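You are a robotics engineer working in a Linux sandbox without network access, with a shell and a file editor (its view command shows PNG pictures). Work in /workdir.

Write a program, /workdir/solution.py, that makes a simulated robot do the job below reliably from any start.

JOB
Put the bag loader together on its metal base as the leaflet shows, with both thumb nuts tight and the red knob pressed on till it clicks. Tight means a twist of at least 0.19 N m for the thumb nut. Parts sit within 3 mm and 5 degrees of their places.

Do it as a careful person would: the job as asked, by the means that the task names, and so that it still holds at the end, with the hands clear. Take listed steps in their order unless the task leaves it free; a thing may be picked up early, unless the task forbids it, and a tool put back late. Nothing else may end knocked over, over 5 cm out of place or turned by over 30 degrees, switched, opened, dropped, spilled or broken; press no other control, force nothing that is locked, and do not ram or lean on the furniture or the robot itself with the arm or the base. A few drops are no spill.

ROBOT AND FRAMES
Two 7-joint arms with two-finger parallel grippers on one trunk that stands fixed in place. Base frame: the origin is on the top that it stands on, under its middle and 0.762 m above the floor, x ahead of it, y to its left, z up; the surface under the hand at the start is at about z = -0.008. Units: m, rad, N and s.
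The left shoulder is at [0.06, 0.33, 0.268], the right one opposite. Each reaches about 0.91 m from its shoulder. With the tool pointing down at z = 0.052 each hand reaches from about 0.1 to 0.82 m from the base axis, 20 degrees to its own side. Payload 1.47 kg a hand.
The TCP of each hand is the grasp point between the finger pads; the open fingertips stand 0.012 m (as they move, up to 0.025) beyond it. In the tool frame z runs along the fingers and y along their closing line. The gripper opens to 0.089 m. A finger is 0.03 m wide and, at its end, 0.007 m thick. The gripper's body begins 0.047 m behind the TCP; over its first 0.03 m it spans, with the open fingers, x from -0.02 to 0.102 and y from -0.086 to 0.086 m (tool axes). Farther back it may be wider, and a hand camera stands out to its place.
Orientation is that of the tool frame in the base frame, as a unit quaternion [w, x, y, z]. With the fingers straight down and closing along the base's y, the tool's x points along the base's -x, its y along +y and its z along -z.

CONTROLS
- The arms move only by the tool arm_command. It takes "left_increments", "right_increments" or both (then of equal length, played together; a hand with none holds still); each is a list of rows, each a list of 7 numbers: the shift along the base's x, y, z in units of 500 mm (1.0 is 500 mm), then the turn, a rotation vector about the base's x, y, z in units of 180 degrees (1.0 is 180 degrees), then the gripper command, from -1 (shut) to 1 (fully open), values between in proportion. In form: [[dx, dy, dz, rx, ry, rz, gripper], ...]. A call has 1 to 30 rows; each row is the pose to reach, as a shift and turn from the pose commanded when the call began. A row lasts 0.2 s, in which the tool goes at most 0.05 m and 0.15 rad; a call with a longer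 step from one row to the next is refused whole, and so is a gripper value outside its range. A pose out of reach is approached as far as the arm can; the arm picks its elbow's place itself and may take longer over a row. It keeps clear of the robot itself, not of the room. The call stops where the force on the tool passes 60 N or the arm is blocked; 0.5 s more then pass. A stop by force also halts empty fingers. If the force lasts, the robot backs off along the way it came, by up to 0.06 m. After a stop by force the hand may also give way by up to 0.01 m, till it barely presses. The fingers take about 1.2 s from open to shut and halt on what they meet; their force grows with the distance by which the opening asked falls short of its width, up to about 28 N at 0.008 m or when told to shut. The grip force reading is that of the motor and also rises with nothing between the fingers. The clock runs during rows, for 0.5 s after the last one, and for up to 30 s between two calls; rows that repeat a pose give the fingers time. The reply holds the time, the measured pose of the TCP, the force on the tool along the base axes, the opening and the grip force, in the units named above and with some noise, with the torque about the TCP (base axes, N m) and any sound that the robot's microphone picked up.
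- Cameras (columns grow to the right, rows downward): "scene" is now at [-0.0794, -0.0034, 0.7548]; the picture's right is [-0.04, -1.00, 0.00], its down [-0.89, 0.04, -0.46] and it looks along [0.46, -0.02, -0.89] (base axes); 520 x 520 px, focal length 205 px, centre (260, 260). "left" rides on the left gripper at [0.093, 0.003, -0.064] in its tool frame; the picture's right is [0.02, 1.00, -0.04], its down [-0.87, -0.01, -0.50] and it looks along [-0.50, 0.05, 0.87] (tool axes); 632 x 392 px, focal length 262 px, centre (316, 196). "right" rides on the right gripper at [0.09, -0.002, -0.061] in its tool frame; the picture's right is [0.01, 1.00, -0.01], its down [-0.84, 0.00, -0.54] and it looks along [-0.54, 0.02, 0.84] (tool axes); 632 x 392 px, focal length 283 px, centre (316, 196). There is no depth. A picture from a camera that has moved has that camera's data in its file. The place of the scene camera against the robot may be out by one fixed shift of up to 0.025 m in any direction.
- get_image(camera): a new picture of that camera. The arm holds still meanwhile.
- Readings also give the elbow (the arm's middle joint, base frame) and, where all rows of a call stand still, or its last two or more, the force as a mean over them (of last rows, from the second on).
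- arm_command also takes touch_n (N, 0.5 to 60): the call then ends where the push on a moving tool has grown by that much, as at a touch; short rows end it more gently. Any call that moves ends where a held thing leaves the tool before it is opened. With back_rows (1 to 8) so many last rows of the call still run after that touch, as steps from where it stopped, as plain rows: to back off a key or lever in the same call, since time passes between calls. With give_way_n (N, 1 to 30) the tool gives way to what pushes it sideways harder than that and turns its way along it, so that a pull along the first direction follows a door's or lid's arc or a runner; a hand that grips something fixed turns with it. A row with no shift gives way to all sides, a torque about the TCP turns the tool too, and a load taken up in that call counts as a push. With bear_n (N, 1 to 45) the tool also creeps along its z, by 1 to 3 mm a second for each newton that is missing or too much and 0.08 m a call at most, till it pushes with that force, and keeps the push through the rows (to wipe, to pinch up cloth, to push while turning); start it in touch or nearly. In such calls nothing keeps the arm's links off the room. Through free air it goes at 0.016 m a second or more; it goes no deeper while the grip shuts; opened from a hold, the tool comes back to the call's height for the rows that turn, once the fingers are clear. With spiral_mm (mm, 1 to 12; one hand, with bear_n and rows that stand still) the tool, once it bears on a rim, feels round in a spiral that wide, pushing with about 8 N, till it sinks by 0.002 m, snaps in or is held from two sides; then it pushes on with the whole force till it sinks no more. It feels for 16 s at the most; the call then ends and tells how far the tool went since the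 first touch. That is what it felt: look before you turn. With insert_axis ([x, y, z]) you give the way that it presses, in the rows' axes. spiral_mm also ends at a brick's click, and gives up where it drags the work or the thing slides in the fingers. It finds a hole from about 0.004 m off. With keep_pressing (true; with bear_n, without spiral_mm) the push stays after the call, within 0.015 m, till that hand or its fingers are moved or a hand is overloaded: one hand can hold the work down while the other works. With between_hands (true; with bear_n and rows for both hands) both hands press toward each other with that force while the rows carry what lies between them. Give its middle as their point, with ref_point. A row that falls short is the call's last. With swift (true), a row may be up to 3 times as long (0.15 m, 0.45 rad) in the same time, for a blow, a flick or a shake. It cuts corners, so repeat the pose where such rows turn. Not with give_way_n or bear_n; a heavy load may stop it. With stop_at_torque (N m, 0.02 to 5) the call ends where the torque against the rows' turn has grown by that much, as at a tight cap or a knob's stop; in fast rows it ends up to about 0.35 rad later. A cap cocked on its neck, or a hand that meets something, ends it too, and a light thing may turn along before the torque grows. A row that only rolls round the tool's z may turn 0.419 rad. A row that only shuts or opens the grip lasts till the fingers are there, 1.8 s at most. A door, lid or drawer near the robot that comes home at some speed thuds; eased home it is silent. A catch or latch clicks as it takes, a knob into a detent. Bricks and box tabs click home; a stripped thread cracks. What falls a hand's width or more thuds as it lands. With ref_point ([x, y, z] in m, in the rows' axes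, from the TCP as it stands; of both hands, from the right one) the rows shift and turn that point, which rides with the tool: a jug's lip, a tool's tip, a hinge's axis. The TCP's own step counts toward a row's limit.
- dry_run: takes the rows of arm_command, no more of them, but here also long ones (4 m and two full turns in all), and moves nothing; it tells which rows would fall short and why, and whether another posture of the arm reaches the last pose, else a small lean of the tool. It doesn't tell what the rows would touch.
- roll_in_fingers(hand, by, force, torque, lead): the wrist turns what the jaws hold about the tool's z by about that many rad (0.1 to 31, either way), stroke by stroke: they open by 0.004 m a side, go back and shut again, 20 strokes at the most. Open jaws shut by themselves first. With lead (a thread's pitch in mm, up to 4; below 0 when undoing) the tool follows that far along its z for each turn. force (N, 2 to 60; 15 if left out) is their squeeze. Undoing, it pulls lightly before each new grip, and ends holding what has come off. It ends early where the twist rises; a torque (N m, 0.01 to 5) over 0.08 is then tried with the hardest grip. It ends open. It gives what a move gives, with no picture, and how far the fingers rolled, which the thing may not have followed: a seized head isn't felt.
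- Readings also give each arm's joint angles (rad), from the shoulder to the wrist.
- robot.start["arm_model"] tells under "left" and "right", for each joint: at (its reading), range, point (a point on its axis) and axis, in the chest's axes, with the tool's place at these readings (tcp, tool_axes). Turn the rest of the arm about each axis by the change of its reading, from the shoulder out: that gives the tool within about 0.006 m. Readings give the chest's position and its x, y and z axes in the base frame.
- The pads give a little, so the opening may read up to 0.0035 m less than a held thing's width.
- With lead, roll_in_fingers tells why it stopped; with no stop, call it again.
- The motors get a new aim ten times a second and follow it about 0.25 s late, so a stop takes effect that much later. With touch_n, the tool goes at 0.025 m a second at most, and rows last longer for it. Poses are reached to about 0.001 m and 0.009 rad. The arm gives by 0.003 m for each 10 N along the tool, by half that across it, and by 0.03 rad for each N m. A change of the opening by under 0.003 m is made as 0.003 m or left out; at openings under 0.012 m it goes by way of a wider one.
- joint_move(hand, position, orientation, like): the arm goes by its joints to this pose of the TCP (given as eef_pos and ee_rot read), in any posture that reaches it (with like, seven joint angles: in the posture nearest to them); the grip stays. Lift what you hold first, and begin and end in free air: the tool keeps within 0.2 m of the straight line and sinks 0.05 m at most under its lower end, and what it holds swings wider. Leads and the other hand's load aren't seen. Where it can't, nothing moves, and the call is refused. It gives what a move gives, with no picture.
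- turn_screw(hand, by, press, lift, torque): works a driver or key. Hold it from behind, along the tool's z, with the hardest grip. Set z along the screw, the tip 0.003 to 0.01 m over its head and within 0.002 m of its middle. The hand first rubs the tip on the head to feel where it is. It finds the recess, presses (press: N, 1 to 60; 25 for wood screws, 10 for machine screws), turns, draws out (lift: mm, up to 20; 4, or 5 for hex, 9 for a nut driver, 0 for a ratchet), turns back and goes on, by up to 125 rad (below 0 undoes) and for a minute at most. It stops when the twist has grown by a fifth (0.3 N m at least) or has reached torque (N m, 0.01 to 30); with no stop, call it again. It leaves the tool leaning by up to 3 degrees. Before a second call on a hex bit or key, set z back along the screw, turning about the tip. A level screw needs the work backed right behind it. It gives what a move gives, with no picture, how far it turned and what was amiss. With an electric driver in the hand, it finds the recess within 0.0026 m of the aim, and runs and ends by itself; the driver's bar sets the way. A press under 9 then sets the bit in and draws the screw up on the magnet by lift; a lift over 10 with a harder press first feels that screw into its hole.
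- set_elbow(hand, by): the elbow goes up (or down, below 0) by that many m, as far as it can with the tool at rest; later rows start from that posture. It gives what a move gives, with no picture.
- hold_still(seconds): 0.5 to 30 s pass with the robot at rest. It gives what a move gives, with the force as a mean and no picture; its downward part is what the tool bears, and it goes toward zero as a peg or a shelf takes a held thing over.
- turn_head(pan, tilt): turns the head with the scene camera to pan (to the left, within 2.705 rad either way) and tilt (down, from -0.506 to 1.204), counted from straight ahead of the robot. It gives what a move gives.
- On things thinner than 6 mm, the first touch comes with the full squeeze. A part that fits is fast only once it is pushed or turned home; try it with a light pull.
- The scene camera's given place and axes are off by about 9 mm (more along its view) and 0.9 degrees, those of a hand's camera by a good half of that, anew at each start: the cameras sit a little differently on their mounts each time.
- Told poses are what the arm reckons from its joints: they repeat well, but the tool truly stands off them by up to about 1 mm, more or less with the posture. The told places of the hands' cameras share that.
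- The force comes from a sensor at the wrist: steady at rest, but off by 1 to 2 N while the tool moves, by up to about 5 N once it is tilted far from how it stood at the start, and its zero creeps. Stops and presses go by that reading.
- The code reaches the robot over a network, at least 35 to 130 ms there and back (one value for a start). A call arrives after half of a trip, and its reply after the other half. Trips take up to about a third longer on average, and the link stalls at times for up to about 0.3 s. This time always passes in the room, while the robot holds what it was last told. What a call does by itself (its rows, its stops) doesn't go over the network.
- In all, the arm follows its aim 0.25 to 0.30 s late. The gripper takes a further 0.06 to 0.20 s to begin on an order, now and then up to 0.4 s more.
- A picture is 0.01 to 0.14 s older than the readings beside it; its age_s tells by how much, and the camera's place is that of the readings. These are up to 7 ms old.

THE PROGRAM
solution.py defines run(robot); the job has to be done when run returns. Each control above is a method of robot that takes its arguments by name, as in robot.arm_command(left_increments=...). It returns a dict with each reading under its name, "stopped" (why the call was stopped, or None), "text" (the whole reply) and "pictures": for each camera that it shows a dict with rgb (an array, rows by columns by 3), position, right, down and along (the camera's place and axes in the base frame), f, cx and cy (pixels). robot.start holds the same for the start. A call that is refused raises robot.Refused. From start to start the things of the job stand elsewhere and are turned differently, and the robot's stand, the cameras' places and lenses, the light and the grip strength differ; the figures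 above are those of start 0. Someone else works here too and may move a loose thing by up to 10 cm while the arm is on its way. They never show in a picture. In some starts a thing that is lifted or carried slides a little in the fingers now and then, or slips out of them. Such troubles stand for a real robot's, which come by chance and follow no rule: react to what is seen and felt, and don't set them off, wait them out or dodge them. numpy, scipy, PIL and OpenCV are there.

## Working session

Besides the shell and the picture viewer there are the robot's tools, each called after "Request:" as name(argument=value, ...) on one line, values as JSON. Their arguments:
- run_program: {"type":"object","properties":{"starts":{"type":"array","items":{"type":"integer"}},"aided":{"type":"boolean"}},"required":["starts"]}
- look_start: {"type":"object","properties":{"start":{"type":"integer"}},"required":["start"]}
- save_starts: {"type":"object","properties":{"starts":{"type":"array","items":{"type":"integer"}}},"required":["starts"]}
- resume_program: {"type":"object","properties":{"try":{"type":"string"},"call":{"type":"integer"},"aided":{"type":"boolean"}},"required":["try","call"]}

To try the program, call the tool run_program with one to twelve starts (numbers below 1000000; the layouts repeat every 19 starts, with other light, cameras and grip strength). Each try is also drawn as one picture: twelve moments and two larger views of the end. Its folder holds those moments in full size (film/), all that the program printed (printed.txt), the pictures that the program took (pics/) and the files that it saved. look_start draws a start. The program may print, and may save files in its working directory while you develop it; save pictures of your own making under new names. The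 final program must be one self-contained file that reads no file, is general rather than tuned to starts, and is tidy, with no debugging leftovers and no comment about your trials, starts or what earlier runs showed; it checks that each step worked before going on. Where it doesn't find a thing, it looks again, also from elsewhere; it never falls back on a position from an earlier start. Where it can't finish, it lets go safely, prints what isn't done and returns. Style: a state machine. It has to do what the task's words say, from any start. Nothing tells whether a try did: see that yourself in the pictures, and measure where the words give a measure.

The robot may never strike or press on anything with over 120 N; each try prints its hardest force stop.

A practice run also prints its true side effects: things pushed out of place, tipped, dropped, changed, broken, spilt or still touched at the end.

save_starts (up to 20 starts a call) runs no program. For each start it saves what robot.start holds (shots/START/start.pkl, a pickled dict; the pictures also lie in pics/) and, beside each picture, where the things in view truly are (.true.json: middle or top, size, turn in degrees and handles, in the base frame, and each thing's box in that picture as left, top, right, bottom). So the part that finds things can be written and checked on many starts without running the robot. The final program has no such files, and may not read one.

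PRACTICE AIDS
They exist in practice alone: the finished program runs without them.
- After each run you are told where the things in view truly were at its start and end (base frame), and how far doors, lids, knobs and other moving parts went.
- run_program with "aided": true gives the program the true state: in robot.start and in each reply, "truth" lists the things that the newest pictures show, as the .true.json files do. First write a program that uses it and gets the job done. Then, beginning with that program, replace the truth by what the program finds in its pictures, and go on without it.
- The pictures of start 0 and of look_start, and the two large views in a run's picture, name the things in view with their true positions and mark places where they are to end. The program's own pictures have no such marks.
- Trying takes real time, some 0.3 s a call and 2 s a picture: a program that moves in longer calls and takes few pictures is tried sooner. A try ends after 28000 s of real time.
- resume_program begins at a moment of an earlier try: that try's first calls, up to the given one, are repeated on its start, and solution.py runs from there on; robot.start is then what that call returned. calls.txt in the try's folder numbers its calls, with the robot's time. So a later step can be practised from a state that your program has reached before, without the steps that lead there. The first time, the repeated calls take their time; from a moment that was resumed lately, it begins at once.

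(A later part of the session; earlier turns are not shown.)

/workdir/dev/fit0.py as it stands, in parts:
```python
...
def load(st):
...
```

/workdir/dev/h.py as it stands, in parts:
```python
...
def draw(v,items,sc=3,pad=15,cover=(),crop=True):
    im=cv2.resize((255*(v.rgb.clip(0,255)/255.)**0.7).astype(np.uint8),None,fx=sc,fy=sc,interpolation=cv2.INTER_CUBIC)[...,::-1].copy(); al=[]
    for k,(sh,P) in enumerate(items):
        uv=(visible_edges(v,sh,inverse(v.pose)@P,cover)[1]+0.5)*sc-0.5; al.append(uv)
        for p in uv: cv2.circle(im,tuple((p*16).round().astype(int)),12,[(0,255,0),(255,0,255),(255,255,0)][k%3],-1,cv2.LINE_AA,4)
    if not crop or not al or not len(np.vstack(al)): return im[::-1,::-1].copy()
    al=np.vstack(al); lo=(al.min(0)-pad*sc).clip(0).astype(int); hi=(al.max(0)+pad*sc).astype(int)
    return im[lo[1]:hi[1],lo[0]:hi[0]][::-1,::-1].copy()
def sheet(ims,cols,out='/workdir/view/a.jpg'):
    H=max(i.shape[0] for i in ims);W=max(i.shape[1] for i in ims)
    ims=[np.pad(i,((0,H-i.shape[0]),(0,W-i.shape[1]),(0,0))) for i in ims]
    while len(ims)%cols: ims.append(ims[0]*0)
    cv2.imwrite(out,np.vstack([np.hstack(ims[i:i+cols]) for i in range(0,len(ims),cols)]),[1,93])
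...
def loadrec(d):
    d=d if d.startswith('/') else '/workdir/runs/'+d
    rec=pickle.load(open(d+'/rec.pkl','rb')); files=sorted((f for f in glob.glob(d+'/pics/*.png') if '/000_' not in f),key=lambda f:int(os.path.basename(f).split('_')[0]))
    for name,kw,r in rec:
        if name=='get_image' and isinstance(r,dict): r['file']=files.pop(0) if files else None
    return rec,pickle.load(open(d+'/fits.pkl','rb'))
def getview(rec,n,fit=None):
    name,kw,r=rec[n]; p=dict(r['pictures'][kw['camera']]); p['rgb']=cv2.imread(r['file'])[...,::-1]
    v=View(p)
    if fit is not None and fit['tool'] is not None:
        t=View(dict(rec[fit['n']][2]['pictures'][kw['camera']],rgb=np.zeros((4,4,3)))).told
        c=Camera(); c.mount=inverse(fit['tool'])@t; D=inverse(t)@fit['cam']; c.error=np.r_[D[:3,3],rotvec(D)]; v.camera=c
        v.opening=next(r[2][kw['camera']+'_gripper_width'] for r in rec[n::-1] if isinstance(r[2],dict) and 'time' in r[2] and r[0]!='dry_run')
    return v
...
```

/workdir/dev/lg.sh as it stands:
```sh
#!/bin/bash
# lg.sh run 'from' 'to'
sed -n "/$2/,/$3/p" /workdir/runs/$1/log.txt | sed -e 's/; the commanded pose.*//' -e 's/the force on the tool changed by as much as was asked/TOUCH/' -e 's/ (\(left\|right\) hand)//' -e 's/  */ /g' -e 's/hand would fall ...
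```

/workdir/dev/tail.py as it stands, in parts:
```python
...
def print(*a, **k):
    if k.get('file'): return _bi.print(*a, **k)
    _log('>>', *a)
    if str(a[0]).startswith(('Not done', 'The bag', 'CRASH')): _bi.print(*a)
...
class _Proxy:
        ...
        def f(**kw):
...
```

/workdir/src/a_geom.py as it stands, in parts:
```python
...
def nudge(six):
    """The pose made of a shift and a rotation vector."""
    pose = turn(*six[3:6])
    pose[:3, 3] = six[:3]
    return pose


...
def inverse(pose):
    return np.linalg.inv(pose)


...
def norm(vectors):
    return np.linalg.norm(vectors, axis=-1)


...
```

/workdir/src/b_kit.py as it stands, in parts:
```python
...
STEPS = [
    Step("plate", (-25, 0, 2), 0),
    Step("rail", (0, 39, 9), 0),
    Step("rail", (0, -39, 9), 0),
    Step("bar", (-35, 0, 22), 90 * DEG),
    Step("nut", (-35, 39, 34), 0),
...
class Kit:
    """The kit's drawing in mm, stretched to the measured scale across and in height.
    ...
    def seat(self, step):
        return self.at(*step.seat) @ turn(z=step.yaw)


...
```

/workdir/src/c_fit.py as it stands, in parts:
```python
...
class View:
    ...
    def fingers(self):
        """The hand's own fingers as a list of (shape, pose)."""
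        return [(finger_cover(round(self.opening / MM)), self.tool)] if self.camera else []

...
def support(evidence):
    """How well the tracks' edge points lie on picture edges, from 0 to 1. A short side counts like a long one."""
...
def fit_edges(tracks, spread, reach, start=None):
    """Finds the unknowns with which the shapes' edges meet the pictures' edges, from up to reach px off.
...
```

View /workdir/view/a.jpg

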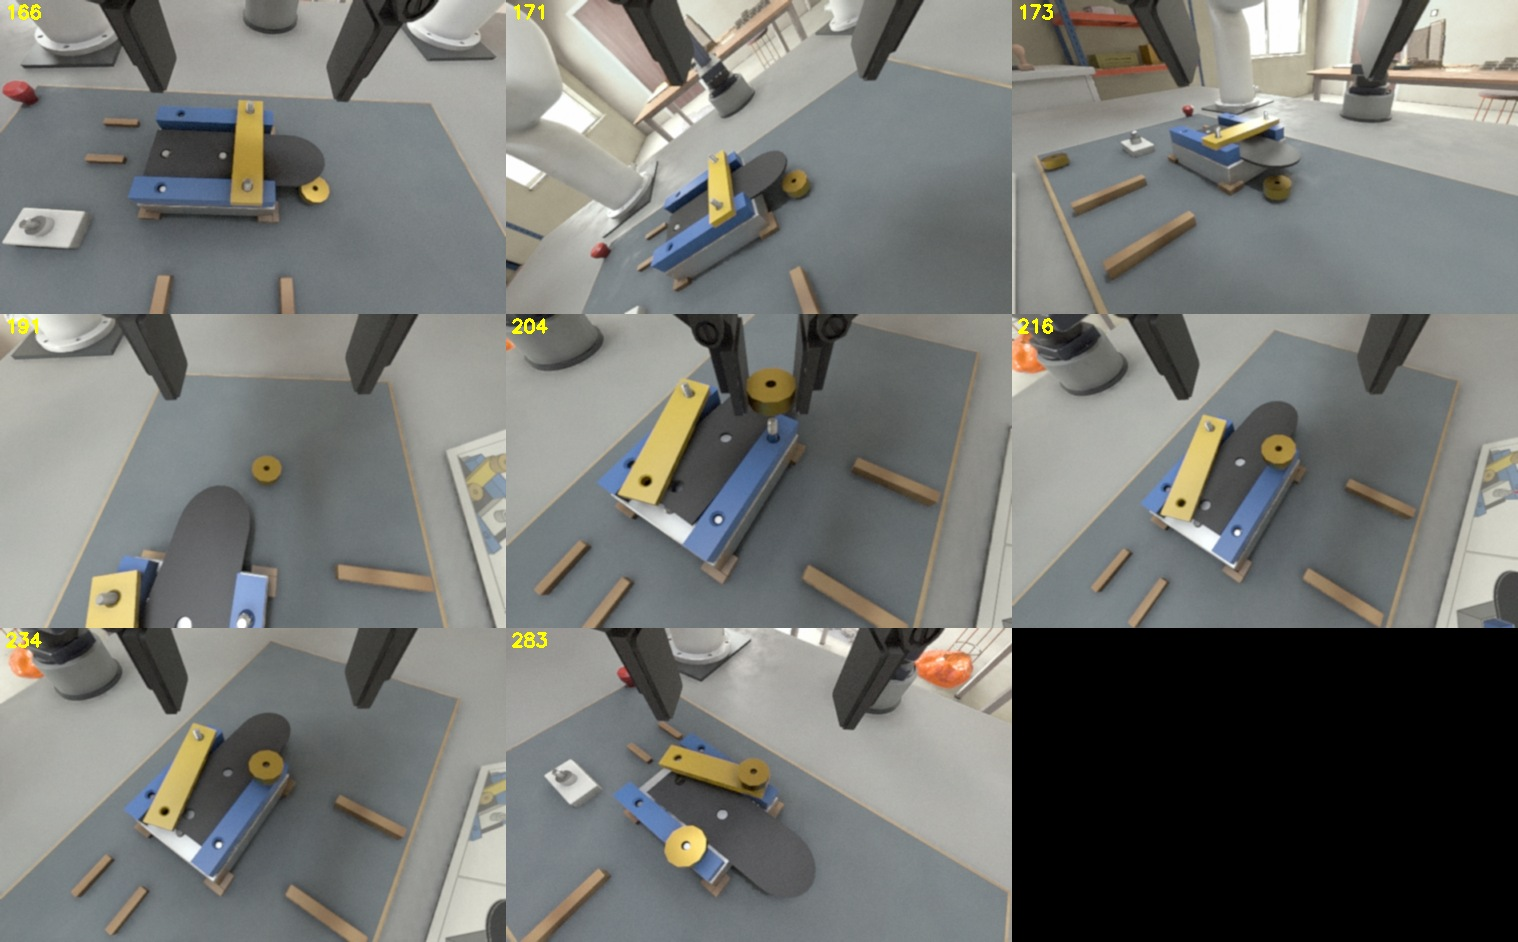

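```bash
cd /workdir && dev/lg.sh 015_start7 '== insert 0' 'no hand' 170 | grep -v ' see \(pusher\|knob\|nut\|rail\|bar\)' | awk '/dry/{n++; if(n>6) next} {print}' | head -50; echo; dev/lg.sh 015_start5 '== insert 7' '== recover' 150 | grep -v 'img\|dry\| fit' | head -40
```

```text
== insert 0 cpu 20
69 img left
 fit plate q0.80 [242.8 8.7 88. ] yaw -86.4 tilt 0.2 d [-0.2 0.23 -0.03 -0.18 0.01 0.2 ]
 fit plate q0.80 [242.8 8.7 88. ] yaw -86.4 tilt 0.2 d [-0.01 -0. -0. -0. -0. 0.01]
70 t132 l n2 d[ 0.1 -0.3 0. ] p [244.1 -8.6 109.2] F [-0.4, -0.2, -0.6] w51.5 g28 q7 -0.7 
71 t135 l n16 d[ 0. 0. -43.7] {touch_n: 6} p [243.7 -9.1 77. ] F [0.2, -0.2, 0.2] w32.4 g1 q7 -0.6 stopped in row 12: the held thing left the tool
>> Trouble: stopped in row 12: the held thing left the tool
== recover 0 cpu 20
72 t137 l n5 d[ 0. 0. 32.4] p [243.3 -8.8 109.6] F [0.0, -0.3, -0.2] w0.0 g16 q7 -0.7 
>> Trouble: the nose plate has left the fingers
== recover 0 cpu 20
73 t138 l n4 d[-0. -0.1 20. ] p [243.6 -9.1 129. ] F [-0.8, -0.1, -0.1] w0.0 g16 q7 -0.7 
== survey 0 cpu 20
74 dry l ok
75 t142 l n9 d[ -9. 164.5 125.9] p [234.1 154.9 255.4] F [0.1, -0.1, 0.0] w88.9 g0 q7 -1.1 
76 img left
== choose 0 cpu 25
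77 dry l left : row 3, 4, 5 (row 3: the arm would meet the other arm; short by 0.164 m and 0.541 rad; no clear posture reaches the last pose from here)
78 dry l left : row 3, 4, 5 (row 3: the arm would meet the other arm; short by 0.178 m and 0.559 rad; no clear posture reaches the last pose from here)
79 t151 l n12 d[ 45.3 314.7 4.7] p [279.4 470.7 259.8] F [-0.4, -0.3, 0.0] w88.9 g0 q7 -1.0 
80 dry r right : row 2, 3, 4 (row 2: the arm would meet the robots body; short by 0.164 m and 0.279 rad; no clear posture reaches the last pose from here)
81 dry r right : row 3, 4, 5, 6 (row 3: the arm would meet the robots body; short by 0.081 m and 0.663 rad; no clear posture reaches the last pose from here)
82 dry l left : row 4, 5, 6 (row 4: the arm would meet the other arm; short by 0.148 m and 0.489 rad; no clear posture reaches the last pose from here)
>> Trouble: no hand can get at the nose plate

== insert 7 cpu 77
586 t1073 r n2 d[0.4 0.4 0. ] p [ 254. -113.5 108.6] F [1.2, 0.0, -0.4] w23.9 g28 q7 -0.2 stops so far: 2
587 t1074 r n6 d[ 0. 0. -12.7] {touch_n: 6} p [ 254.3 -113. 95.7] F [1.3, 0.1, -0.3] w23.9 g28 q7 -0.2 stops so far: 2
589 t1076 r n2 d[ 0.3 -0.4 0.2] {touch_n: 6} p [ 255. -114.2 95.8] F [1.3, -0.1, -0.3] w23.9 g28 q7 -0.2 stops so far: 2
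590 t1077 r n10 d[ 0. 0. -17.8] {touch_n: 5} p [ 255.3 -113.1 89.2] F [1.5, 0.1, -0.3] w23.9 g28 q7 -0.2 stops so far: 2 | stopped in row 6: TOUCH
>> left 6.8
591 t1080 r n7 d[ 0. 0. -10.8] {touch_n: 8} p [ 255.2 -112.6 81.6] F [1.3, 0.0, -0.7] w23.9 g28 q7 -0.2 heard: snap | stops so far: 2 | stopped in row
>> left -0.8
== release 7 cpu 78
592 t1081 r n2 d[0. 0. 0.] p [ 255.3 -112.6 81.7] F [1.4, 0.0, -0.2] w32.5 g0 q7 -0.2 stops so far: 2
593 t1082 r n5 d[ 0. 0. 38.6] p [ 254.7 -112.6 120.8] F [1.5, 0.1, -0.1] w32.5 g0 q7 -0.2 stops so far: 2
== check 7 cpu 78
595 t1086 r n11 d[-0.7 -0.1 25.9] p [ 254.6 -112.4 146.6] F [1.3, -0.1, -0.2] w88.3 g0 q7 0.8 stops so far: 2
597 t1089 r n11 d[0. 0. 0.] p [ 254.8 -112.6 146.8] F [1.3, 0.2, -0.2] w88.3 g0 q7 -0.2 stops so far: 2
>> check [ 1.8 -0.2 -0.7] [0.1 0. 2.5] 0.71
== press 7 cpu 78
599 t1092 r n2 d[0. 0. 0.] p [ 254.8 -112.6 146.7] F [1.2, 0.1, -0.5] w0.0 g23 q7 -0.2 stops so far: 2
600 t1093 r n4 d[ 0.4 -0.2 -24.8] p [ 254.6 -113.1 121.6] F [1.2, 0.0, -0.2] w0.0 g22 q7 -0.2 stops so far: 2
601 t1097 r n17 d[ 0. 0. -30.] {touch_n: 3} p [ 255.2 -113. 95.1] F [1.2, -0.2, 0.4] w0.0 g22 q7 -0.2 stops so far: 2 | stopped in row 16: TOUCH
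602 t1098 r n2 d[-0.6 -0.6 -2. ] p [ 255.3 -113. 95.1] F [0.6, 0.8, 3.9] w0.0 g22 q7 -0.2 stops so far: 2
603 t1099 r n2 d[-0.8 -0.3 -2. ] p [ 255.3 -112.7 95. ] F [1.0, -1.3, 8.4] w0.0 g22 q7 -0.2 stops so far: 2
604 t1100 r n2 d[-0.7 -1.2 -2. ] p [ 255.3 -112.9 95. ] F [0.6, 0.3, 11.7] w0.0 g22 q7 -0.2 stops so far: 2
605 t1101 r n2 d[-0.8 -0.6 -2. ] p [ 255.2 -112.8 95. ] F [1.6, -0.3, 15.3] w0.0 g22 q7 -0.2 stops so far: 2
606 t1102 r n2 d[-0.5 -0.8 -2. ] p [ 255.2 -112.8 95. ] F [0.4, -0.1, 19.3] w0.0 g22 q7 -0.2 stops so far: 2
607 t1103 r n2 d[-0.8 -0.8 -2. ] p [ 255.1 -112.8 94.9] F [1.4, -0.9, 22.9] w0.0 g22 q7 -0.2 stops so far: 2
608 t1104 r n2 d[-0.4 -1. -2. ] p [ 255.1 -112.8 94.9] F [0.3, -0.4, 26.7] w0.0 g22 q7 -0.2 stops so far: 2
609 t1105 r n2 d[-0.7 -0.8 -2. ] p [ 255.2 -112.8 94.9] F [-0.8, -0.1, 30.8] w0.0 g22 q7 -0.2 stops so far: 2
610 t1106 r n2 d[-1.1 -0.8 -2. ] p [ 255.1 -112.8 94.9] F [0.2, -0.7, 34.4] w0.0 g22 q7 -0.2 stops so far: 2
611 t1107 r n2 d[-0.7 -0.9 -2. ] p [ 255.2 -112.8 94.8] F [-0.9, -0.3, 38.2] w0.0 g22 q7 -0.2 stops so far: 2
612 t1108 r n2 d[-1.1 -0.8 -2. ] p [ 255.1 -112.8 94.8] F [0.5, -0.8, 41.9] w0.0 g22 q7 -0.2 stops so far: 2
613 t1109 r n2 d[-0.6 -0.9 -2. ] p [ 255. -112.7 94.8] F [2.0, -1.6, 45.8] w0.0 g22 q7 -0.2 stops so far: 2
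614 t1110 r n2 d[-0.2 -1.2 -2. ] p [ 255.2 -112.8 94.8] F [-1.4, -0.2, 50.1] w0.0 g22 q7 -0.2 stops so far: 2
615 t1111 r n2 d[-1.2 -0.8 -2. ] p [ 255.1 -112.8 94.7] F [-0.3, -0.5, 53.8] w0.0 g22 q7 -0.2 stops so far: 2
616 t1115 r n16 d[10. 11.3 33. ] p [ 254.7 -113.4 100. ] F [1.4, -0.1, 0.0] w0.0 g23 q7 -0.2 stops so far: 2
617 t1117 r n4 d[ 0. 0. 20.1] p [ 255. -113. 120.] F [1.4, 0.1, -0.2] w0.0 g23 q7 -0.2 stops so far: 2
>> Trouble: the knob does not click
== recover 7 cpu 78
```

```bash
cd /workdir && dev/lg.sh 015_start0 '== inspect 5' '== carry 5' 200 | grep  ' see nut\|fit\|Troub\|== \(i\|p\|s\)\|img' | head -60; echo; dev/lg.sh 015_start1 '== inspect 4' '== carry 4' 200 | grep  ' see nut\|fit\|Troub\|== \(i\|p\|s\)\|TOUCH\|img' | head -30;  dev/lg.sh 015_start1 '== check 6' '== recover' 200 | grep -v dry
```

```text
== inspect 5 cpu 36
221 img right
223 img right
 see nut q0.50 [ 318.3 -311.9 -0.9] yaw 7.3 tilt 0.0
== survey 5 cpu 38
226 img right
 see nut q0.50 [ 318.1 -312.6 -1. ] yaw -5.2 tilt 0.0
== inspect 5 cpu 40
230 img right
232 img right
 see nut q0.52 [ 318.2 -312.1 -1. ] yaw 6.0 tilt 0.0
== pick 5 cpu 43
237 img right
 fit nut q0.32 [ 318.8 -311.8 -0.9] yaw 6.0 tilt 0.0 d [0.6 0.28 0.07 0. 0. 0. ]
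>> Trouble: the thumb nut has moved
== inspect 5 cpu 43
242 img right
244 img right
 see nut q0.54 [ 318.6 -311.2 -0.9] yaw -7.0 tilt 0.0
== pick 5 cpu 46
249 img right
 fit nut q0.37 [ 318.9 -311.3 -0.9] yaw -7.0 tilt 0.0 d [ 0.3 -0.1 0.01 0. -0. -0.01]
>> Trouble: the thumb nut has moved
== inspect 5 cpu 46
254 img right
256 img right
 see nut q0.52 [ 318.2 -311.9 -1.1] yaw 2.7 tilt 0.0
== pick 5 cpu 49
261 img right
 fit nut q0.34 [ 319. -311.4 -1. ] yaw 2.7 tilt 0.0 d [ 0.79 0.44 0.1 -0. 0. 0.01]
>> Trouble: the thumb nut has moved
== inspect 5 cpu 49
266 img right
268 img right
 see nut q0.60 [ 318.9 -309.9 1.3] yaw -5.5 tilt 15.7
>> Trouble: the thumb nut is hard to make out
== pick 5 cpu 52
274 img right
 fit nut q0.68 [ 318.8 -310.1 1.2] yaw -5.6 tilt 15.7 d [-0.14 -0.11 -0.06 0. -0. -0.05]
 fit nut q0.71 [ 318.9 -310. 1.3] yaw -5.6 tilt 15.7 d [-0.06 -0.03 0. 0. -0. -0.06]
== inspect 5 cpu 55
289 img right
291 img right
 see nut q0.69 [ 299.2 -239.9 7.9] yaw -4.2 tilt 0.0
== pick 5 cpu 57
296 img right
 fit nut q0.64 [ 299.2 -240.1 8. ] yaw -4.2 tilt 0.0 d [-0.05 -0.16 0.08 -0. 0. -0. ]
 fit nut q0.70 [ 299.4 -240. 8.2] yaw -4.2 tilt 0.0 d [ 0.13 -0.03 0.3 0. 0. -0.01]

== inspect 4 cpu 28
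176 img right
178 img right
 see nut q0.61 [ 252.6 -305.1 1.2] yaw -4.7 tilt 0.0
== pick 4 cpu 31
183 img right
 fit nut q0.56 [ 251. -305.3 1.4] yaw -4.7 tilt 0.0 d [-1.51 -0.28 0.25 -0. 0. -0.01]
 fit nut q0.51 [ 252.5 -305. 1.4] yaw -4.7 tilt 0.0 d [-0.03 0.07 0.24 -0. -0. -0.02]
184 t291 r n11 d[ -0. 0.1 -29.8] {touch_n: 8} p [ 252.3 -305.4 27.5] F [-1.0, -0.5, 2.1] w40.0 g0 q7 0.5 stopped in row 11: TOUCH
>> Trouble: the fingers met something on the way to the thumb nut
== inspect 4 cpu 31
189 img right
191 img right
 see nut q0.64 [ 252.2 -304.6 1.3] yaw 9.1 tilt 0.0
== pick 4 cpu 33
196 img right
 fit nut q0.55 [ 250.7 -304.9 1.6] yaw 9.2 tilt 0.0 d [-1.46 -0.37 0.34 -0. 0. 0.01]
 fit nut q0.53 [ 252.3 -304.5 1.5] yaw 9.2 tilt 0.0 d [0.07 0.02 0.23 0. 0. 0. ]
== check 6 cpu 71
369 t947 r n11 d[ 0.2 -0.1 -0. ] p [350.6 -63.9 130.7] F [0.1, -0.2, 0.0] w88.7 g0 q7 -0.4 
370 img right
371 t950 r n11 d[0. 0. 0.] p [350.6 -63.8 130.6] F [0.1, -0.3, -0.1] w88.7 g0 q7 0.6 
372 img right
 fit pusher q0.71 [350.9 -63.4 43.3] yaw 10.7 tilt 0.4 d [ 0.28 0.24 1.65 -0.39 0.03 -0.14]
 fit pusher q0.71 [351. -63.3 43.6] yaw 10.7 tilt 1.1 d [ 0.08 0.06 0.24 -0.72 -0.02 0.01]
 fit base q0.57 [344.5 -35.3 31.8] yaw -79.2 tilt 0.0 d [-0.74 0.04 0. -0. 0. -0. ]
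>> check [ 1. -0. 1.6] [-0.4 0.1 -0.1] 0.71
>> Trouble: the pusher block does not sit in its place
== recover 6 cpu 71
```

```bash
cd /workdir && cat > dev/t13.py <<'E'
exec(open('/workdir/dev/h.py').read())
ims=[]
for d,ns in (('015_start1',(370,372)),('014_start3',(309,311))):
    rec,fits=loadrec(d); F=[f for f in fits if f['n']==ns[-1]]; kit=Kit(*F[0]['s'])
    P=F[0]['pose'].copy(); B=F[2]['pose']; Q=B@kit.seat(STEPS[6]); Q[:2,3]=P[:2,3]
    for n in ns:
        v=getview(rec,n,F[0]); ims.append(draw(v,[(kit.shapes['pusher'],Q)],sc=5,pad=8))
sheet(ims,2)
E
python3 dev/t13.py
```

```text
(no output)
```

View /workdir/view/a.jpg

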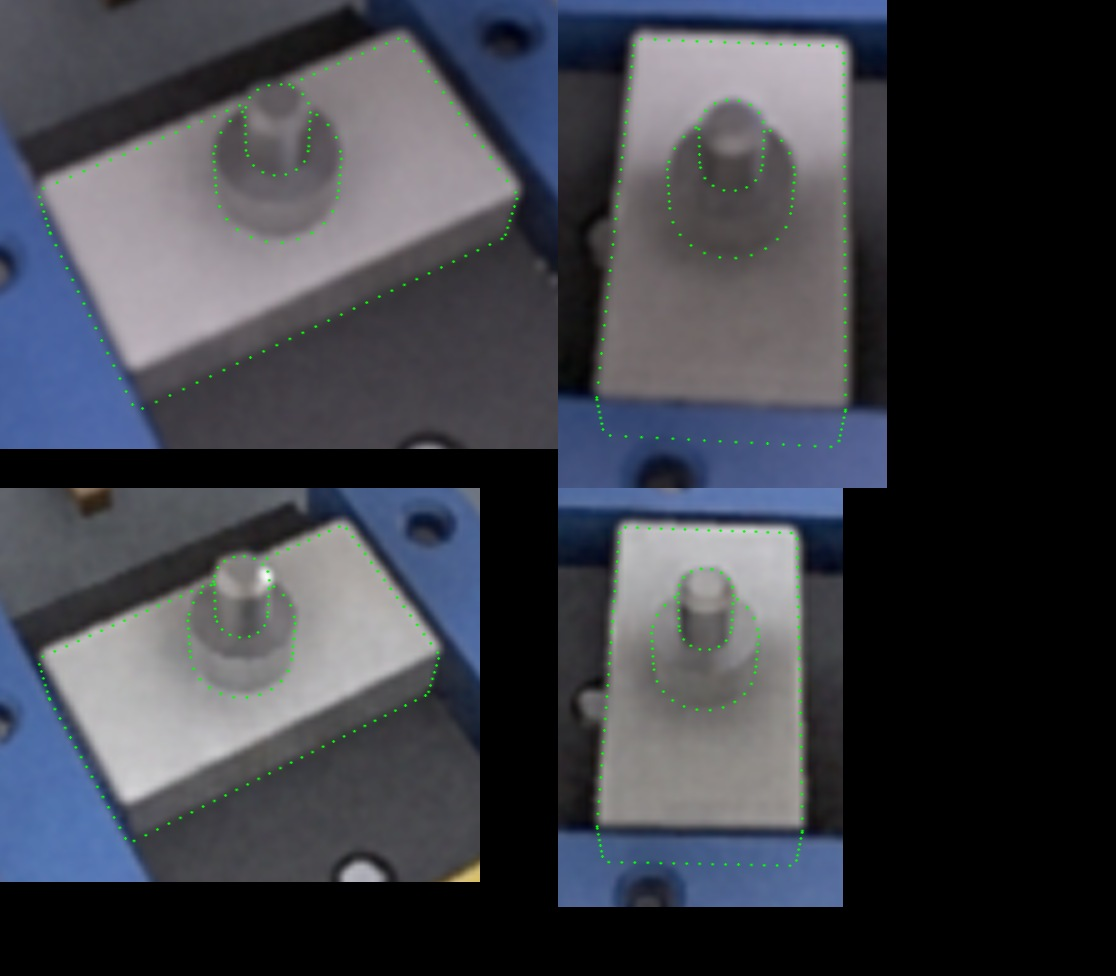

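```bash
cd /workdir && cat > dev/t14.py <<'E'
import json,numpy as np,collections
D=collections.defaultdict(list)
for st in range(19):
    T=json.load(open(f'/workdir/shots/{st}/pics/000_scene.true.json'))['things']
    b=[t for t in T if t['name']=='bag loader kitting board']; B=[t for t in T if t['name']=='loader base']
    if not b or not B: continue
    s=b[0]['size'][0]/.56; s2=b[0]['size'][1]/.3; sz=B[0]['size'][2]/.068
    D['s'].append((s,s2,sz))
    for t in T: D[t['name']].append(np.array(t['size'])/(s,s,sz)*1000)
for k,v in D.items(): print(k,np.mean(v,0).round(2),np.std(v,0).round(2))
print(np.array(D['s']).round(3).T)
E
python3 dev/t14.py; cat > dev/st.py <<'E'
import sys,glob,re,collections,numpy as np
np.set_printoptions(precision=1,suppress=True,linewidth=200)
C=collections.defaultdict(list); Lf=collections.defaultdict(list); Q=collections.defaultdict(list)
for pre in sys.argv[1:]:
  for d in sorted(glob.glob('/workdir/runs/'+pre+'*')):
    st=None; prev=None
    for l in open(d+'/log.txt'):
        if l.startswith('=='): prev=st; st=l.split()[1:3]
        if l.startswith('>> check'): C[st[1]+('f' if prev[0] in('screw','press') else '')].append([float(x) for x in re.findall(r'-?\d+\.\d*',l)])
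        if l.startswith('>> left'): Lf[st[1]].append(float(l.split()[2]))
for k in sorted(C):
    a=np.array(C[k]); print(k,len(a),'med',np.median(a,0)[:6],'min',a.min(0)[:6],'max',a.max(0)[:6],'q %.2f-%.2f'%(a[:,6].min(),a[:,6].max()))
for k in sorted(Lf): print(k,Lf[k][:40])
E
python3 dev/st.py 014 015
```

```text
s [0.95 0.95 0.95] [0.04 0.04 0.08]
nose plate [169.92  55.94   3.97] [0.27 0.31 0.34]
guide rail [116.09  18.07  17.99] [0.31 0.27 0.24]
bridge bar [ 24.   104.08   8.17] [0.34 0.32 0.29]
pusher block [30.07 55.94 32.88] [0.28 0.31 0.39]
thumb nut [28.08 28.08 15.87] [0.26 0.26 0.22]
pusher knob [25.98 25.98 25.97] [0.28 0.28 0.33]
bag loader leaflet [413.02 190.84 261.78] [11.01  7.13  6.63]
loader base [120.04 100.05  68.  ] [0.36 0.3  0.  ]
bag loader kitting board [560.   300.11  20.95] [0.   0.32 0.31]
[[0.925 1.021 1.029 1.005 1.005 0.923 0.893 0.92  1.002 0.954 0.986 0.893
  0.912 0.939 0.938 0.948 0.93  0.938]
 [0.927 1.02  1.027 1.007 1.007 0.923 0.893 0.92  1.003 0.953 0.987 0.893
  0.913 0.94  0.937 0.95  0.93  0.937]
 [0.941 0.956 1.074 1.044 0.956 0.868 0.868 0.941 1.074 1.074 0.956 0.838
  0.824 0.882 1.    0.897 1.044 0.897]]
0 8 med [-0.2 -0.1  0.1 -0.3  0.1  0.1] min [-1.  -0.5 -0.4 -0.9 -0.2 -0.4] max [0.5 1.  0.8 0.6 0.3 0.8] q 0.54-0.77
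1 8 med [-0.2 -0.2  0.2  0.2 -0.2 -0.2] min [-0.4 -1.1 -0.1 -0.5 -0.6 -0.5] max [0.8 0.3 1.1 0.5 0.3 0.1] q 0.59-0.77
2 8 med [ 0.  -0.3  0.6  0.1 -0.2  0.1] min [-0.6 -0.9 -0.1 -1.  -0.3 -0.4] max [0.8 0.5 1.1 0.5 0.2 0.7] q 0.63-0.78
3 8 med [ 0.2  0.3  0.5 -0.   0.1 -0.1] min [-0.8  0.   0.  -0.5 -0.2 -0.3] max [0.6 0.8 1.  0.8 0.2 0.4] q 0.71-0.84
4 8 med [ 0.3  0.1 -0.2  0.   0.1 -1.1] min [-0.  -0.1 -0.9 -0.2  0.  -7.2] max [ 0.8  0.4  0.7 -0.   0.2  7.7] q 0.45-0.66
4f 8 med [ 0.2  0.1 -0.2 -0.1  0.2  2.1] min [-0.6 -0.2 -0.9 -0.7 -0.1 -5.9] max [ 1.   0.2  0.1  0.2  3.9 10.9] q 0.51-0.71
5 8 med [-0.1  0.1 -0.1 -0.1  0.  -0.5] min [-0.8 -0.3 -1.  -0.1 -0.1 -6.8] max [0.7 0.9 0.7 0.2 0.2 4.9] q 0.49-0.65
5f 8 med [-0.1  0.1 -0.1  0.   0.   0.2] min [-1.1 -0.1 -0.5 -0.1 -0.3 -7.3] max [0.8 0.5 0.2 0.2 0.1 8.3] q 0.54-0.69
6 7 med [ 0.3  0.   0.8  0.  -0.1  0. ] min [-0.9  0.   0.6 -0.4 -0.2 -0.3] max [1.1 0.8 1.6 0.2 0.4 0.5] q 0.65-0.78
7 6 med [ 0.3  0.8 -0.2 -0.1  0.   0.9] min [-0.3 -1.4 -0.7 -0.2 -0.1  0.1] max [1.8 1.5 0.5 0.1 0.1 3.2] q 0.64-0.72
7f 5 med [ 0.2  0.8 -0.2 -0.1  0.1  1.8] min [-0.  -0.5 -0.7 -0.2  0.   0.3] max [ 0.7  1.2  0.3 -0.   0.1  2.7] q 0.68-0.75
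0 [3.0, 1.2, 0.0, 1.7, 1.0, 0.1, 0.4, 1.0, 1.1]
1 [38.6, 0.6, 2.3, 1.9, 1.9, 1.3, 1.0, -0.2, 1.6]
2 [0.5, 0.6, 1.9, 2.1, 1.0, 1.1, -0.1, 1.0]
3 [0.7, 0.9, 1.8, 2.0, 1.7, 1.2, 7.7, 1.7, 1.0]
4 [5.8, 6.1, 6.1, 5.6, 4.7, 9.4, 9.4, 9.0, 5.0, 5.0, 5.4]
5 [6.1, 6.2, 6.8, 11.4, 11.2, 12.4, 12.4, 12.0, 12.4, 11.4, 5.9, 10.8, 4.8, 5.0, 10.1, 9.6, 5.2, 4.7]
6 [0.8, 0.4, 1.9, 0.5, 0.9, 0.3, 0.7]
7 [0.2, 0.6, 0.1, 6.8, -0.8, 6.4, 0.3, -0.1]
```

```bash
cd /workdir && dev/lg.sh 015_start2 '== pick 4' '== set_down' 150 | grep -v 'dry\|img' | sed -n '1,22p' | grep 'fit\|==\|g28'; echo ....; dev/lg.sh 015_start2 '== pick 5' '== set_down' 150 | grep -v 'dry' | sed -n '1,52p' | grep -v '^[0-9]* t.* g0 '; python3 - <<'E'
import sys; sys.argv=['x']
exec(open('/workdir/dev/h.py').read())
rec,fits=loadrec('015_start2')
for n,(name,kw,r) in enumerate(rec):
    if name=='get_image' and 285<n<300: print(n,[(t['name'],np.array(t['centre'])*1000,t['tilt']) for t in r['truth'] if t['name'] in('thumb nut',)])
E
```

```text
== pick 4 cpu 34
 fit nut q0.43 [223.8 -53.1 16.2] yaw -0.2 tilt 8.2 d [-0.29 -0.19 -0.04 -0. -0. 0.01]
 fit nut q0.55 [223.9 -52.9 16.1] yaw -0.3 tilt 8.2 d [-0.17 0. -0.1 0. -0. -0.01]
199 t318 l n2 d[0. 0. 0.] p [223.5 -56.4 37.3] F [-0.2, 0.0, 1.0] w28.7 g28 q7 0.3 
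200 t320 l n4 d[ 0. 0. 15.] p [223.7 -55.9 52.3] F [0.1, 0.2, 0.0] w28.7 g28 q7 0.3 
== carry 4 cpu 34
202 t324 l n16 d[163.9 192.4 72.6] p [388. 136.8 125. ] F [-0.3, 0.2, 0.0] w28.7 g28 q7 -0.1 
== insert 4 cpu 34
 fit nut q0.33 [387.6 137.2 103.7] yaw 27.0 tilt 0.1 d [-0.21 0.24 -0. -0.1 -0.13 0. ]
 fit nut q0.36 [380.9 141.4 97.9] yaw 27.0 tilt 1.4 d [-6.67 4.25 -5.79 -0.84 -1.25 -0. ]
== set_down 4 cpu 34
== pick 4 cpu 37
 fit nut q0.47 [453.2 234.8 16.3] yaw 4.2 tilt 0.0 d [-0.23 0.34 0.17 0. 0.01 0.01]
 fit nut q0.55 [453.4 234.6 16.3] yaw 4.1 tilt 0.0 d [ 0.01 0.09 0.2 0. 0.01 -0.01]
....
== pick 5 cpu 40
269 img left
 fit nut q0.59 [ 91.7 -23.8 16.2] yaw 2.1 tilt 0.0 d [-0.37 0.58 0.05 -0. 0. 0.01]
 fit nut q0.61 [ 92.1 -24.2 16.3] yaw 2.1 tilt 0.0 d [-0.03 0.2 0.18 0. 0. -0. ]
271 t577 l n2 d[0. 0. 0.] p [ 91.8 -23.7 37.8] F [0.0, 0.6, 1.2] w28.7 g28 q7 1.1 
272 t579 l n4 d[ 0. 0. 15.] p [ 91.9 -24.1 53.1] F [-0.1, 0.4, 0.2] w28.7 g28 q7 0.9 
== carry 5 cpu 40
274 t583 l n18 d[228.4 204.1 75. ] p [320.2 180.4 127.2] F [-0.2, 0.2, 0.1] w28.7 g28 q7 -0.1 
== insert 5 cpu 40
275 img left
 fit nut q0.52 [320.5 180.2 106.1] yaw -2.8 tilt 0.3 d [-0.21 0.07 0.3 0.07 0.07 0.01]
 fit nut q0.53 [320.5 180.2 106.1] yaw -2.8 tilt 0.5 d [-0.02 -0.02 0.02 0.13 0.17 0.01]
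276 t584 l n2 d[ 0.2 -0. 0. ] p [320.2 180.3 127.3] F [-0.2, 0.4, 0.2] w28.7 g28 q7 -0.1 
277 t586 l n6 d[ 0. 0. -12.6] {touch_n: 6} p [320.1 180.1 114.8] F [-0.2, 0.6, 0.2] w28.7 g28 q7 -0.1 
278 img left
 fit nut q0.52 [320.1 179.9 93.7] yaw -2.8 tilt 0.4 d [-0.04 0.03 -0.03 0.06 0.05 0.01]
 fit nut q0.52 [318.9 180.7 92.7] yaw -2.8 tilt 1.6 d [-1.14 0.74 -1. 0.69 1.05 0.01]
 fit base q0.53 [335. 128. 39.9] yaw -122.9 tilt 0.0 d [ 0. -0.1 -0. -0. 0. -0.06]
279 t587 l n2 d[ 0.1 -0.1 0. ] {touch_n: 6} p [320.3 180. 115. ] F [-0.2, 0.6, 0.3] w28.7 g28 q7 -0.1 
280 t589 l n12 d[ 0. 0. -21.] {touch_n: 5} p [320.2 180.5 109.5] F [-0.4, 2.0, 0.2] w28.7 g28 q7 -0.1 stopped in row 5: TOUCH
>> left 11.4
281 t590 l n9 d[ 0. 0. -15.4] {touch_n: 8} p [320.2 180.7 109.3] F [-0.6, 2.2, 0.0] w28.7 g28 q7 -0.1 stopped in row 3: TOUCH
>> left 11.2
282 t592 l n5 d[ 0. 0. 18.2] p [320.6 179.9 128.2] F [-0.2, 0.5, 0.0] w28.7 g27 q7 -0.1 
== insert 5 cpu 40
283 img left
 fit nut q0.54 [320.8 179.5 107.1] yaw -2.8 tilt 0.1 d [ 0. -0.04 0.05 0.01 0. 0.01]
 fit nut q0.52 [319.6 180.3 106.1] yaw -2.8 tilt 1.2 d [-1.2 0.76 -1.08 0.63 1.01 0. ]
284 t593 l n2 d[-0.1 0.1 0. ] p [320.5 179.9 127.9] F [-0.1, 0.5, 0.0] w28.7 g28 q7 -0.1 
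285 t595 l n6 d[ 0. 0. -12.4] {touch_n: 6} p [319.9 180.2 115.6] F [-0.1, 0.5, 0.3] w28.7 g28 q7 -0.1 
286 img left
 fit nut q0.54 [320.4 179.8 94.4] yaw -2.8 tilt 0.1 d [-0.02 0.02 -0. 0.02 0.03 0.01]
 fit nut q0.52 [319. 180.7 93.1] yaw -2.8 tilt 1.5 d [-1.41 0.91 -1.3 0.75 1.2 -0. ]
 fit base q0.58 [335.3 127.9 39.9] yaw -123.0 tilt 0.0 d [ 0.3 -0.23 -0.04 -0. -0. -0.12]
287 t596 l n2 d[ 0.4 -0.2 -0. ] {touch_n: 6} p [320. 180.1 115.8] F [-0.1, 0.6, 0.4] w28.7 g28 q7 -0.1 
288 t598 l n12 d[ 0. 0. -21.] {touch_n: 5} p [321.9 179.8 110.4] F [0.1, 0.7, 1.0] w28.7 g28 q7 -0.1 stopped in row 6: TOUCH
>> left 12.4
289 t600 l n10 d[ 0. 0. -16.4] {touch_n: 8} p [321.5 179.4 110.4] F [0.0, 0.5, 1.1] w28.7 g28 q7 -0.1 stopped in row 4: TOUCH
>> left 12.4
290 t601 l n4 d[ 0. 0. 17.1] p [321.1 179.6 127.5] F [-0.2, 0.5, 0.2] w28.7 g28 q7 -0.1 
== insert 5 cpu 40
291 img left
 fit nut q0.53 [321.4 179.5 106.2] yaw -2.8 tilt 0.1 d [-0. 0. 0.01 0.03 0.02 0.01]
 fit nut q0.53 [320.2 180.3 105.1] yaw -2.8 tilt 1.3 d [-1.23 0.82 -1.12 0.67 1.04 0. ]
292 t602 l n2 d[-0.4 0.2 0. ] p [320.9 179.7 127.2] F [-0.2, 0.5, 0.2] w28.7 g28 q7 -0.1 
293 t604 l n6 d[ 0. 0. -12.4] {touch_n: 6} p [320.4 179.8 114.5] F [-0.1, 0.5, 0.5] w28.7 g28 q7 -0.1 
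294 img left
 fit nut q0.53 [320.5 179.6 93.7] yaw -2.8 tilt 0.2 d [-0.02 0.03 -0.02 0.05 0.06 0.01]
286 [('thumb nut', array([320., 180.,  95.]), 0), ('thumb nut', array([387., 137.,  76.]), 0)]
291 [('thumb nut', array([321., 179., 106.]), 0), ('thumb nut', array([387., 137.,  76.]), 0)]
294 [('thumb nut', array([320., 180.,  94.]), 0), ('thumb nut', array([387., 137.,  76.]), 0)]
```

```bash
cd /workdir && cat > dev/t13.py <<'E'
exec(open('/workdir/dev/h.py').read())
ims=[]
for a in sys.argv[1:]:
    d,ns=a.split(':'); rec,fits=loadrec(d)
    for n in map(int,ns.split(',')):
        F=[f for f in fits if f['n']==n and f['kind']=='nut']; kit=Kit(*F[0]['s']); v=getview(rec,n,F[0])
        im=draw(v,[(kit.shapes['nut'],F[0]['pose'])],sc=4,pad=9); ims.append(im)
        sh=kit.shapes['nut']; tc=inverse(v.pose)@F[0]['pose']
        _,ev=fit_edges([(v,sh,lambda u:tc@nudge(u),v.fingers())],[1e-5]*6,2)
        ag,g=ev[0]; print(d,n,'q%.2f'%support(ev),[(int((g==k).sum()),round(float(ag[g==k].mean()),1)) for k in range(8) if (g==k).any()])
sheet(ims,4)
E
python3 dev/t13.py 015_start2:197,203,275,269 015_start4:198,204,216,283
```

```text
015_start2 197 q0.44 [(12, 0.5), (8, 0.6), (13, 0.4), (12, 0.3), (13, 0.2), (8, 0.7), (12, 0.6), (20, 0.4)]
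015_start2 203 q0.33 [(12, 0.3), (4, 0.8), (6, 0.2), (12, 0.2), (5, 0.1), (4, 0.0), (12, 0.6), (20, 0.3)]
015_start2 275 q0.52 [(12, 0.9), (4, 0.8), (5, 0.0), (12, 0.2), (6, 0.1), (4, 0.8), (12, 0.8), (20, 0.7)]
015_start2 269 q0.59 [(12, 0.7), (8, 0.8), (13, 0.6), (12, 0.2), (13, 0.3), (8, 0.7), (12, 0.9), (20, 0.6)]
015_start4 198 q0.48 [(12, 0.7), (8, 0.8), (12, 0.2), (12, 0.2), (12, 0.3), (8, 0.7), (12, 0.5), (20, 1.0)]
015_start4 204 q0.49 [(12, 0.9), (3, 0.8), (3, 0.1), (12, 0.1), (3, 0.1), (3, 0.7), (12, 0.6), (18, 1.0)]
015_start4 216 q0.49 [(12, 0.9), (8, 0.9), (12, 0.3), (12, 0.1), (12, 0.1), (8, 1.0), (12, 0.5), (20, 0.6)]
015_start4 283 q0.51 [(12, 0.9), (8, 0.4), (16, 0.1), (8, 0.0), (16, 0.6), (4, 0.9), (12, 0.7), (20, 0.9)]
```

View /workdir/view/a.jpg

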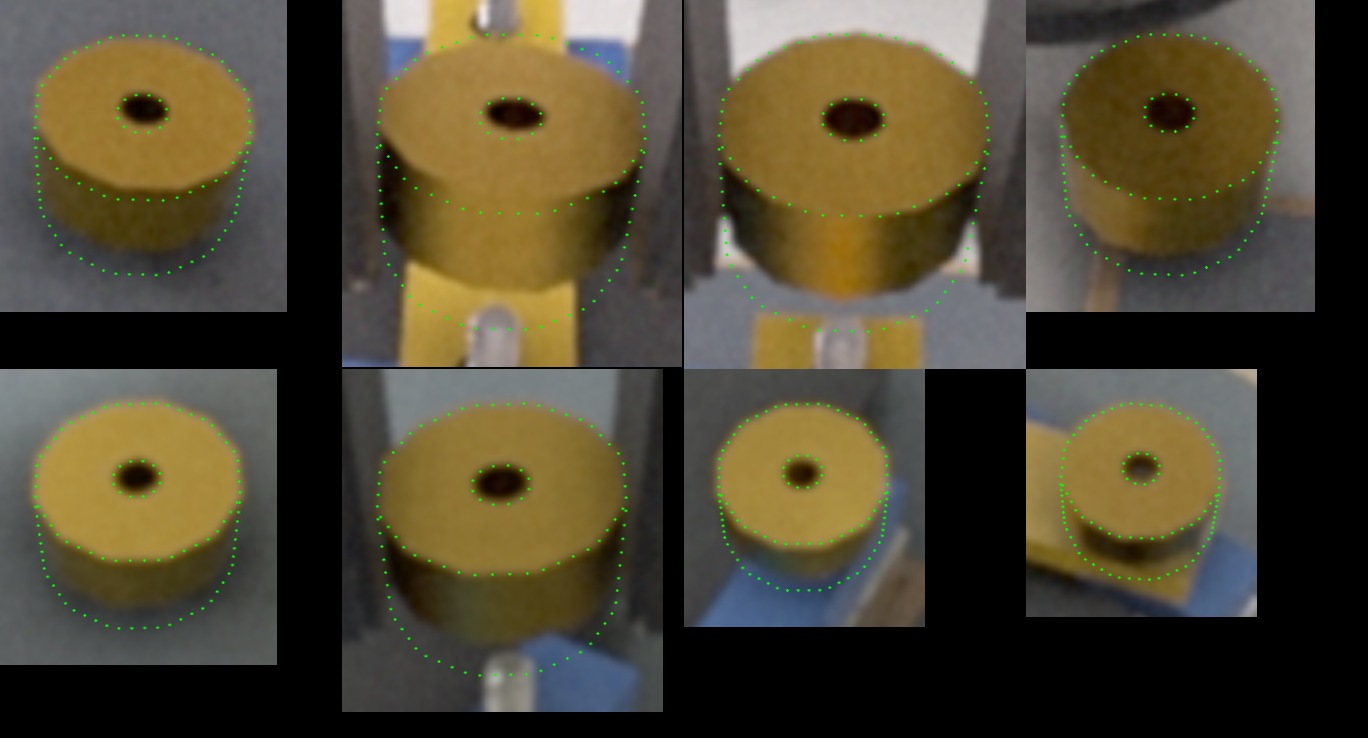

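```bash
cd /workdir && cat > dev/t15.py <<'E'
exec(open('/workdir/dev/h.py').read())
C=[]
for d in sorted(glob.glob('/workdir/runs/01[2-5]*')):
    rec,fits=loadrec(d)
    for n,(name,kw,r) in enumerate(rec):
        if name!='get_image' or kw['camera']=='scene' or not r.get('file'): continue
        p=r['pictures'][kw['camera']]
        for t in r.get('truth',[]):
            if t['name']=='thumb nut':
                e=np.array(t['centre'])-p['position']; z=e@p['along']
                if z<.03: continue
                u=np.array([e@p['right'],e@p['down']])/z*p['f']+(p['cx'],p['cy']); el=np.degrees(np.arcsin(-e[2]/norm(e)))
                if 20<u[0]<610 and 20<u[1]<370: C.append((el+norm(e)*80,el,norm(e),d,n,u,r['file'],0.024*p['f']/z,t['tilt']))
C.sort(key=lambda c:c[0]); ims=[]; seen=collections.Counter()
for c in C:
    key=(c[3],round(c[1]/2),round(c[2]*30))
    seen[key]+=1
    if seen[key]>1: continue
    print(c[3][-10:],c[4],round(c[1]),round(c[2],2),c[8],end='; ')
    im=cv2.getRectSubPix(cv2.imread(c[6]),(int(2*c[7]),)*2,tuple(c[5])); ims.append(cv2.resize((255*(im/255.)**.7).astype(np.uint8),(250,250),interpolation=cv2.INTER_CUBIC))
    if len(ims)==15: break
sheet(ims,5)
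E
python3 dev/t15.py
```

```text
014_start3 302 27 0.16 0; 015_start2 375 28 0.17 0; 015_start1 363 28 0.16 0; 015_start0 374 30 0.16 0; 015_start6 292 30 0.16 0; 015_start5 559 30 0.16 0; 015_start8 341 30 0.16 0; 015_start4 178 31 0.15 0; 015_start2 197 25 0.24 0; 014_start3 70 21 0.31 0; 014_start3 91 24 0.28 0; 015_start2 168 26 0.26 0; 015_start8 90 25 0.27 0; 015_start8 61 23 0.3 0; 015_start8 178 27 0.25 0; 
```

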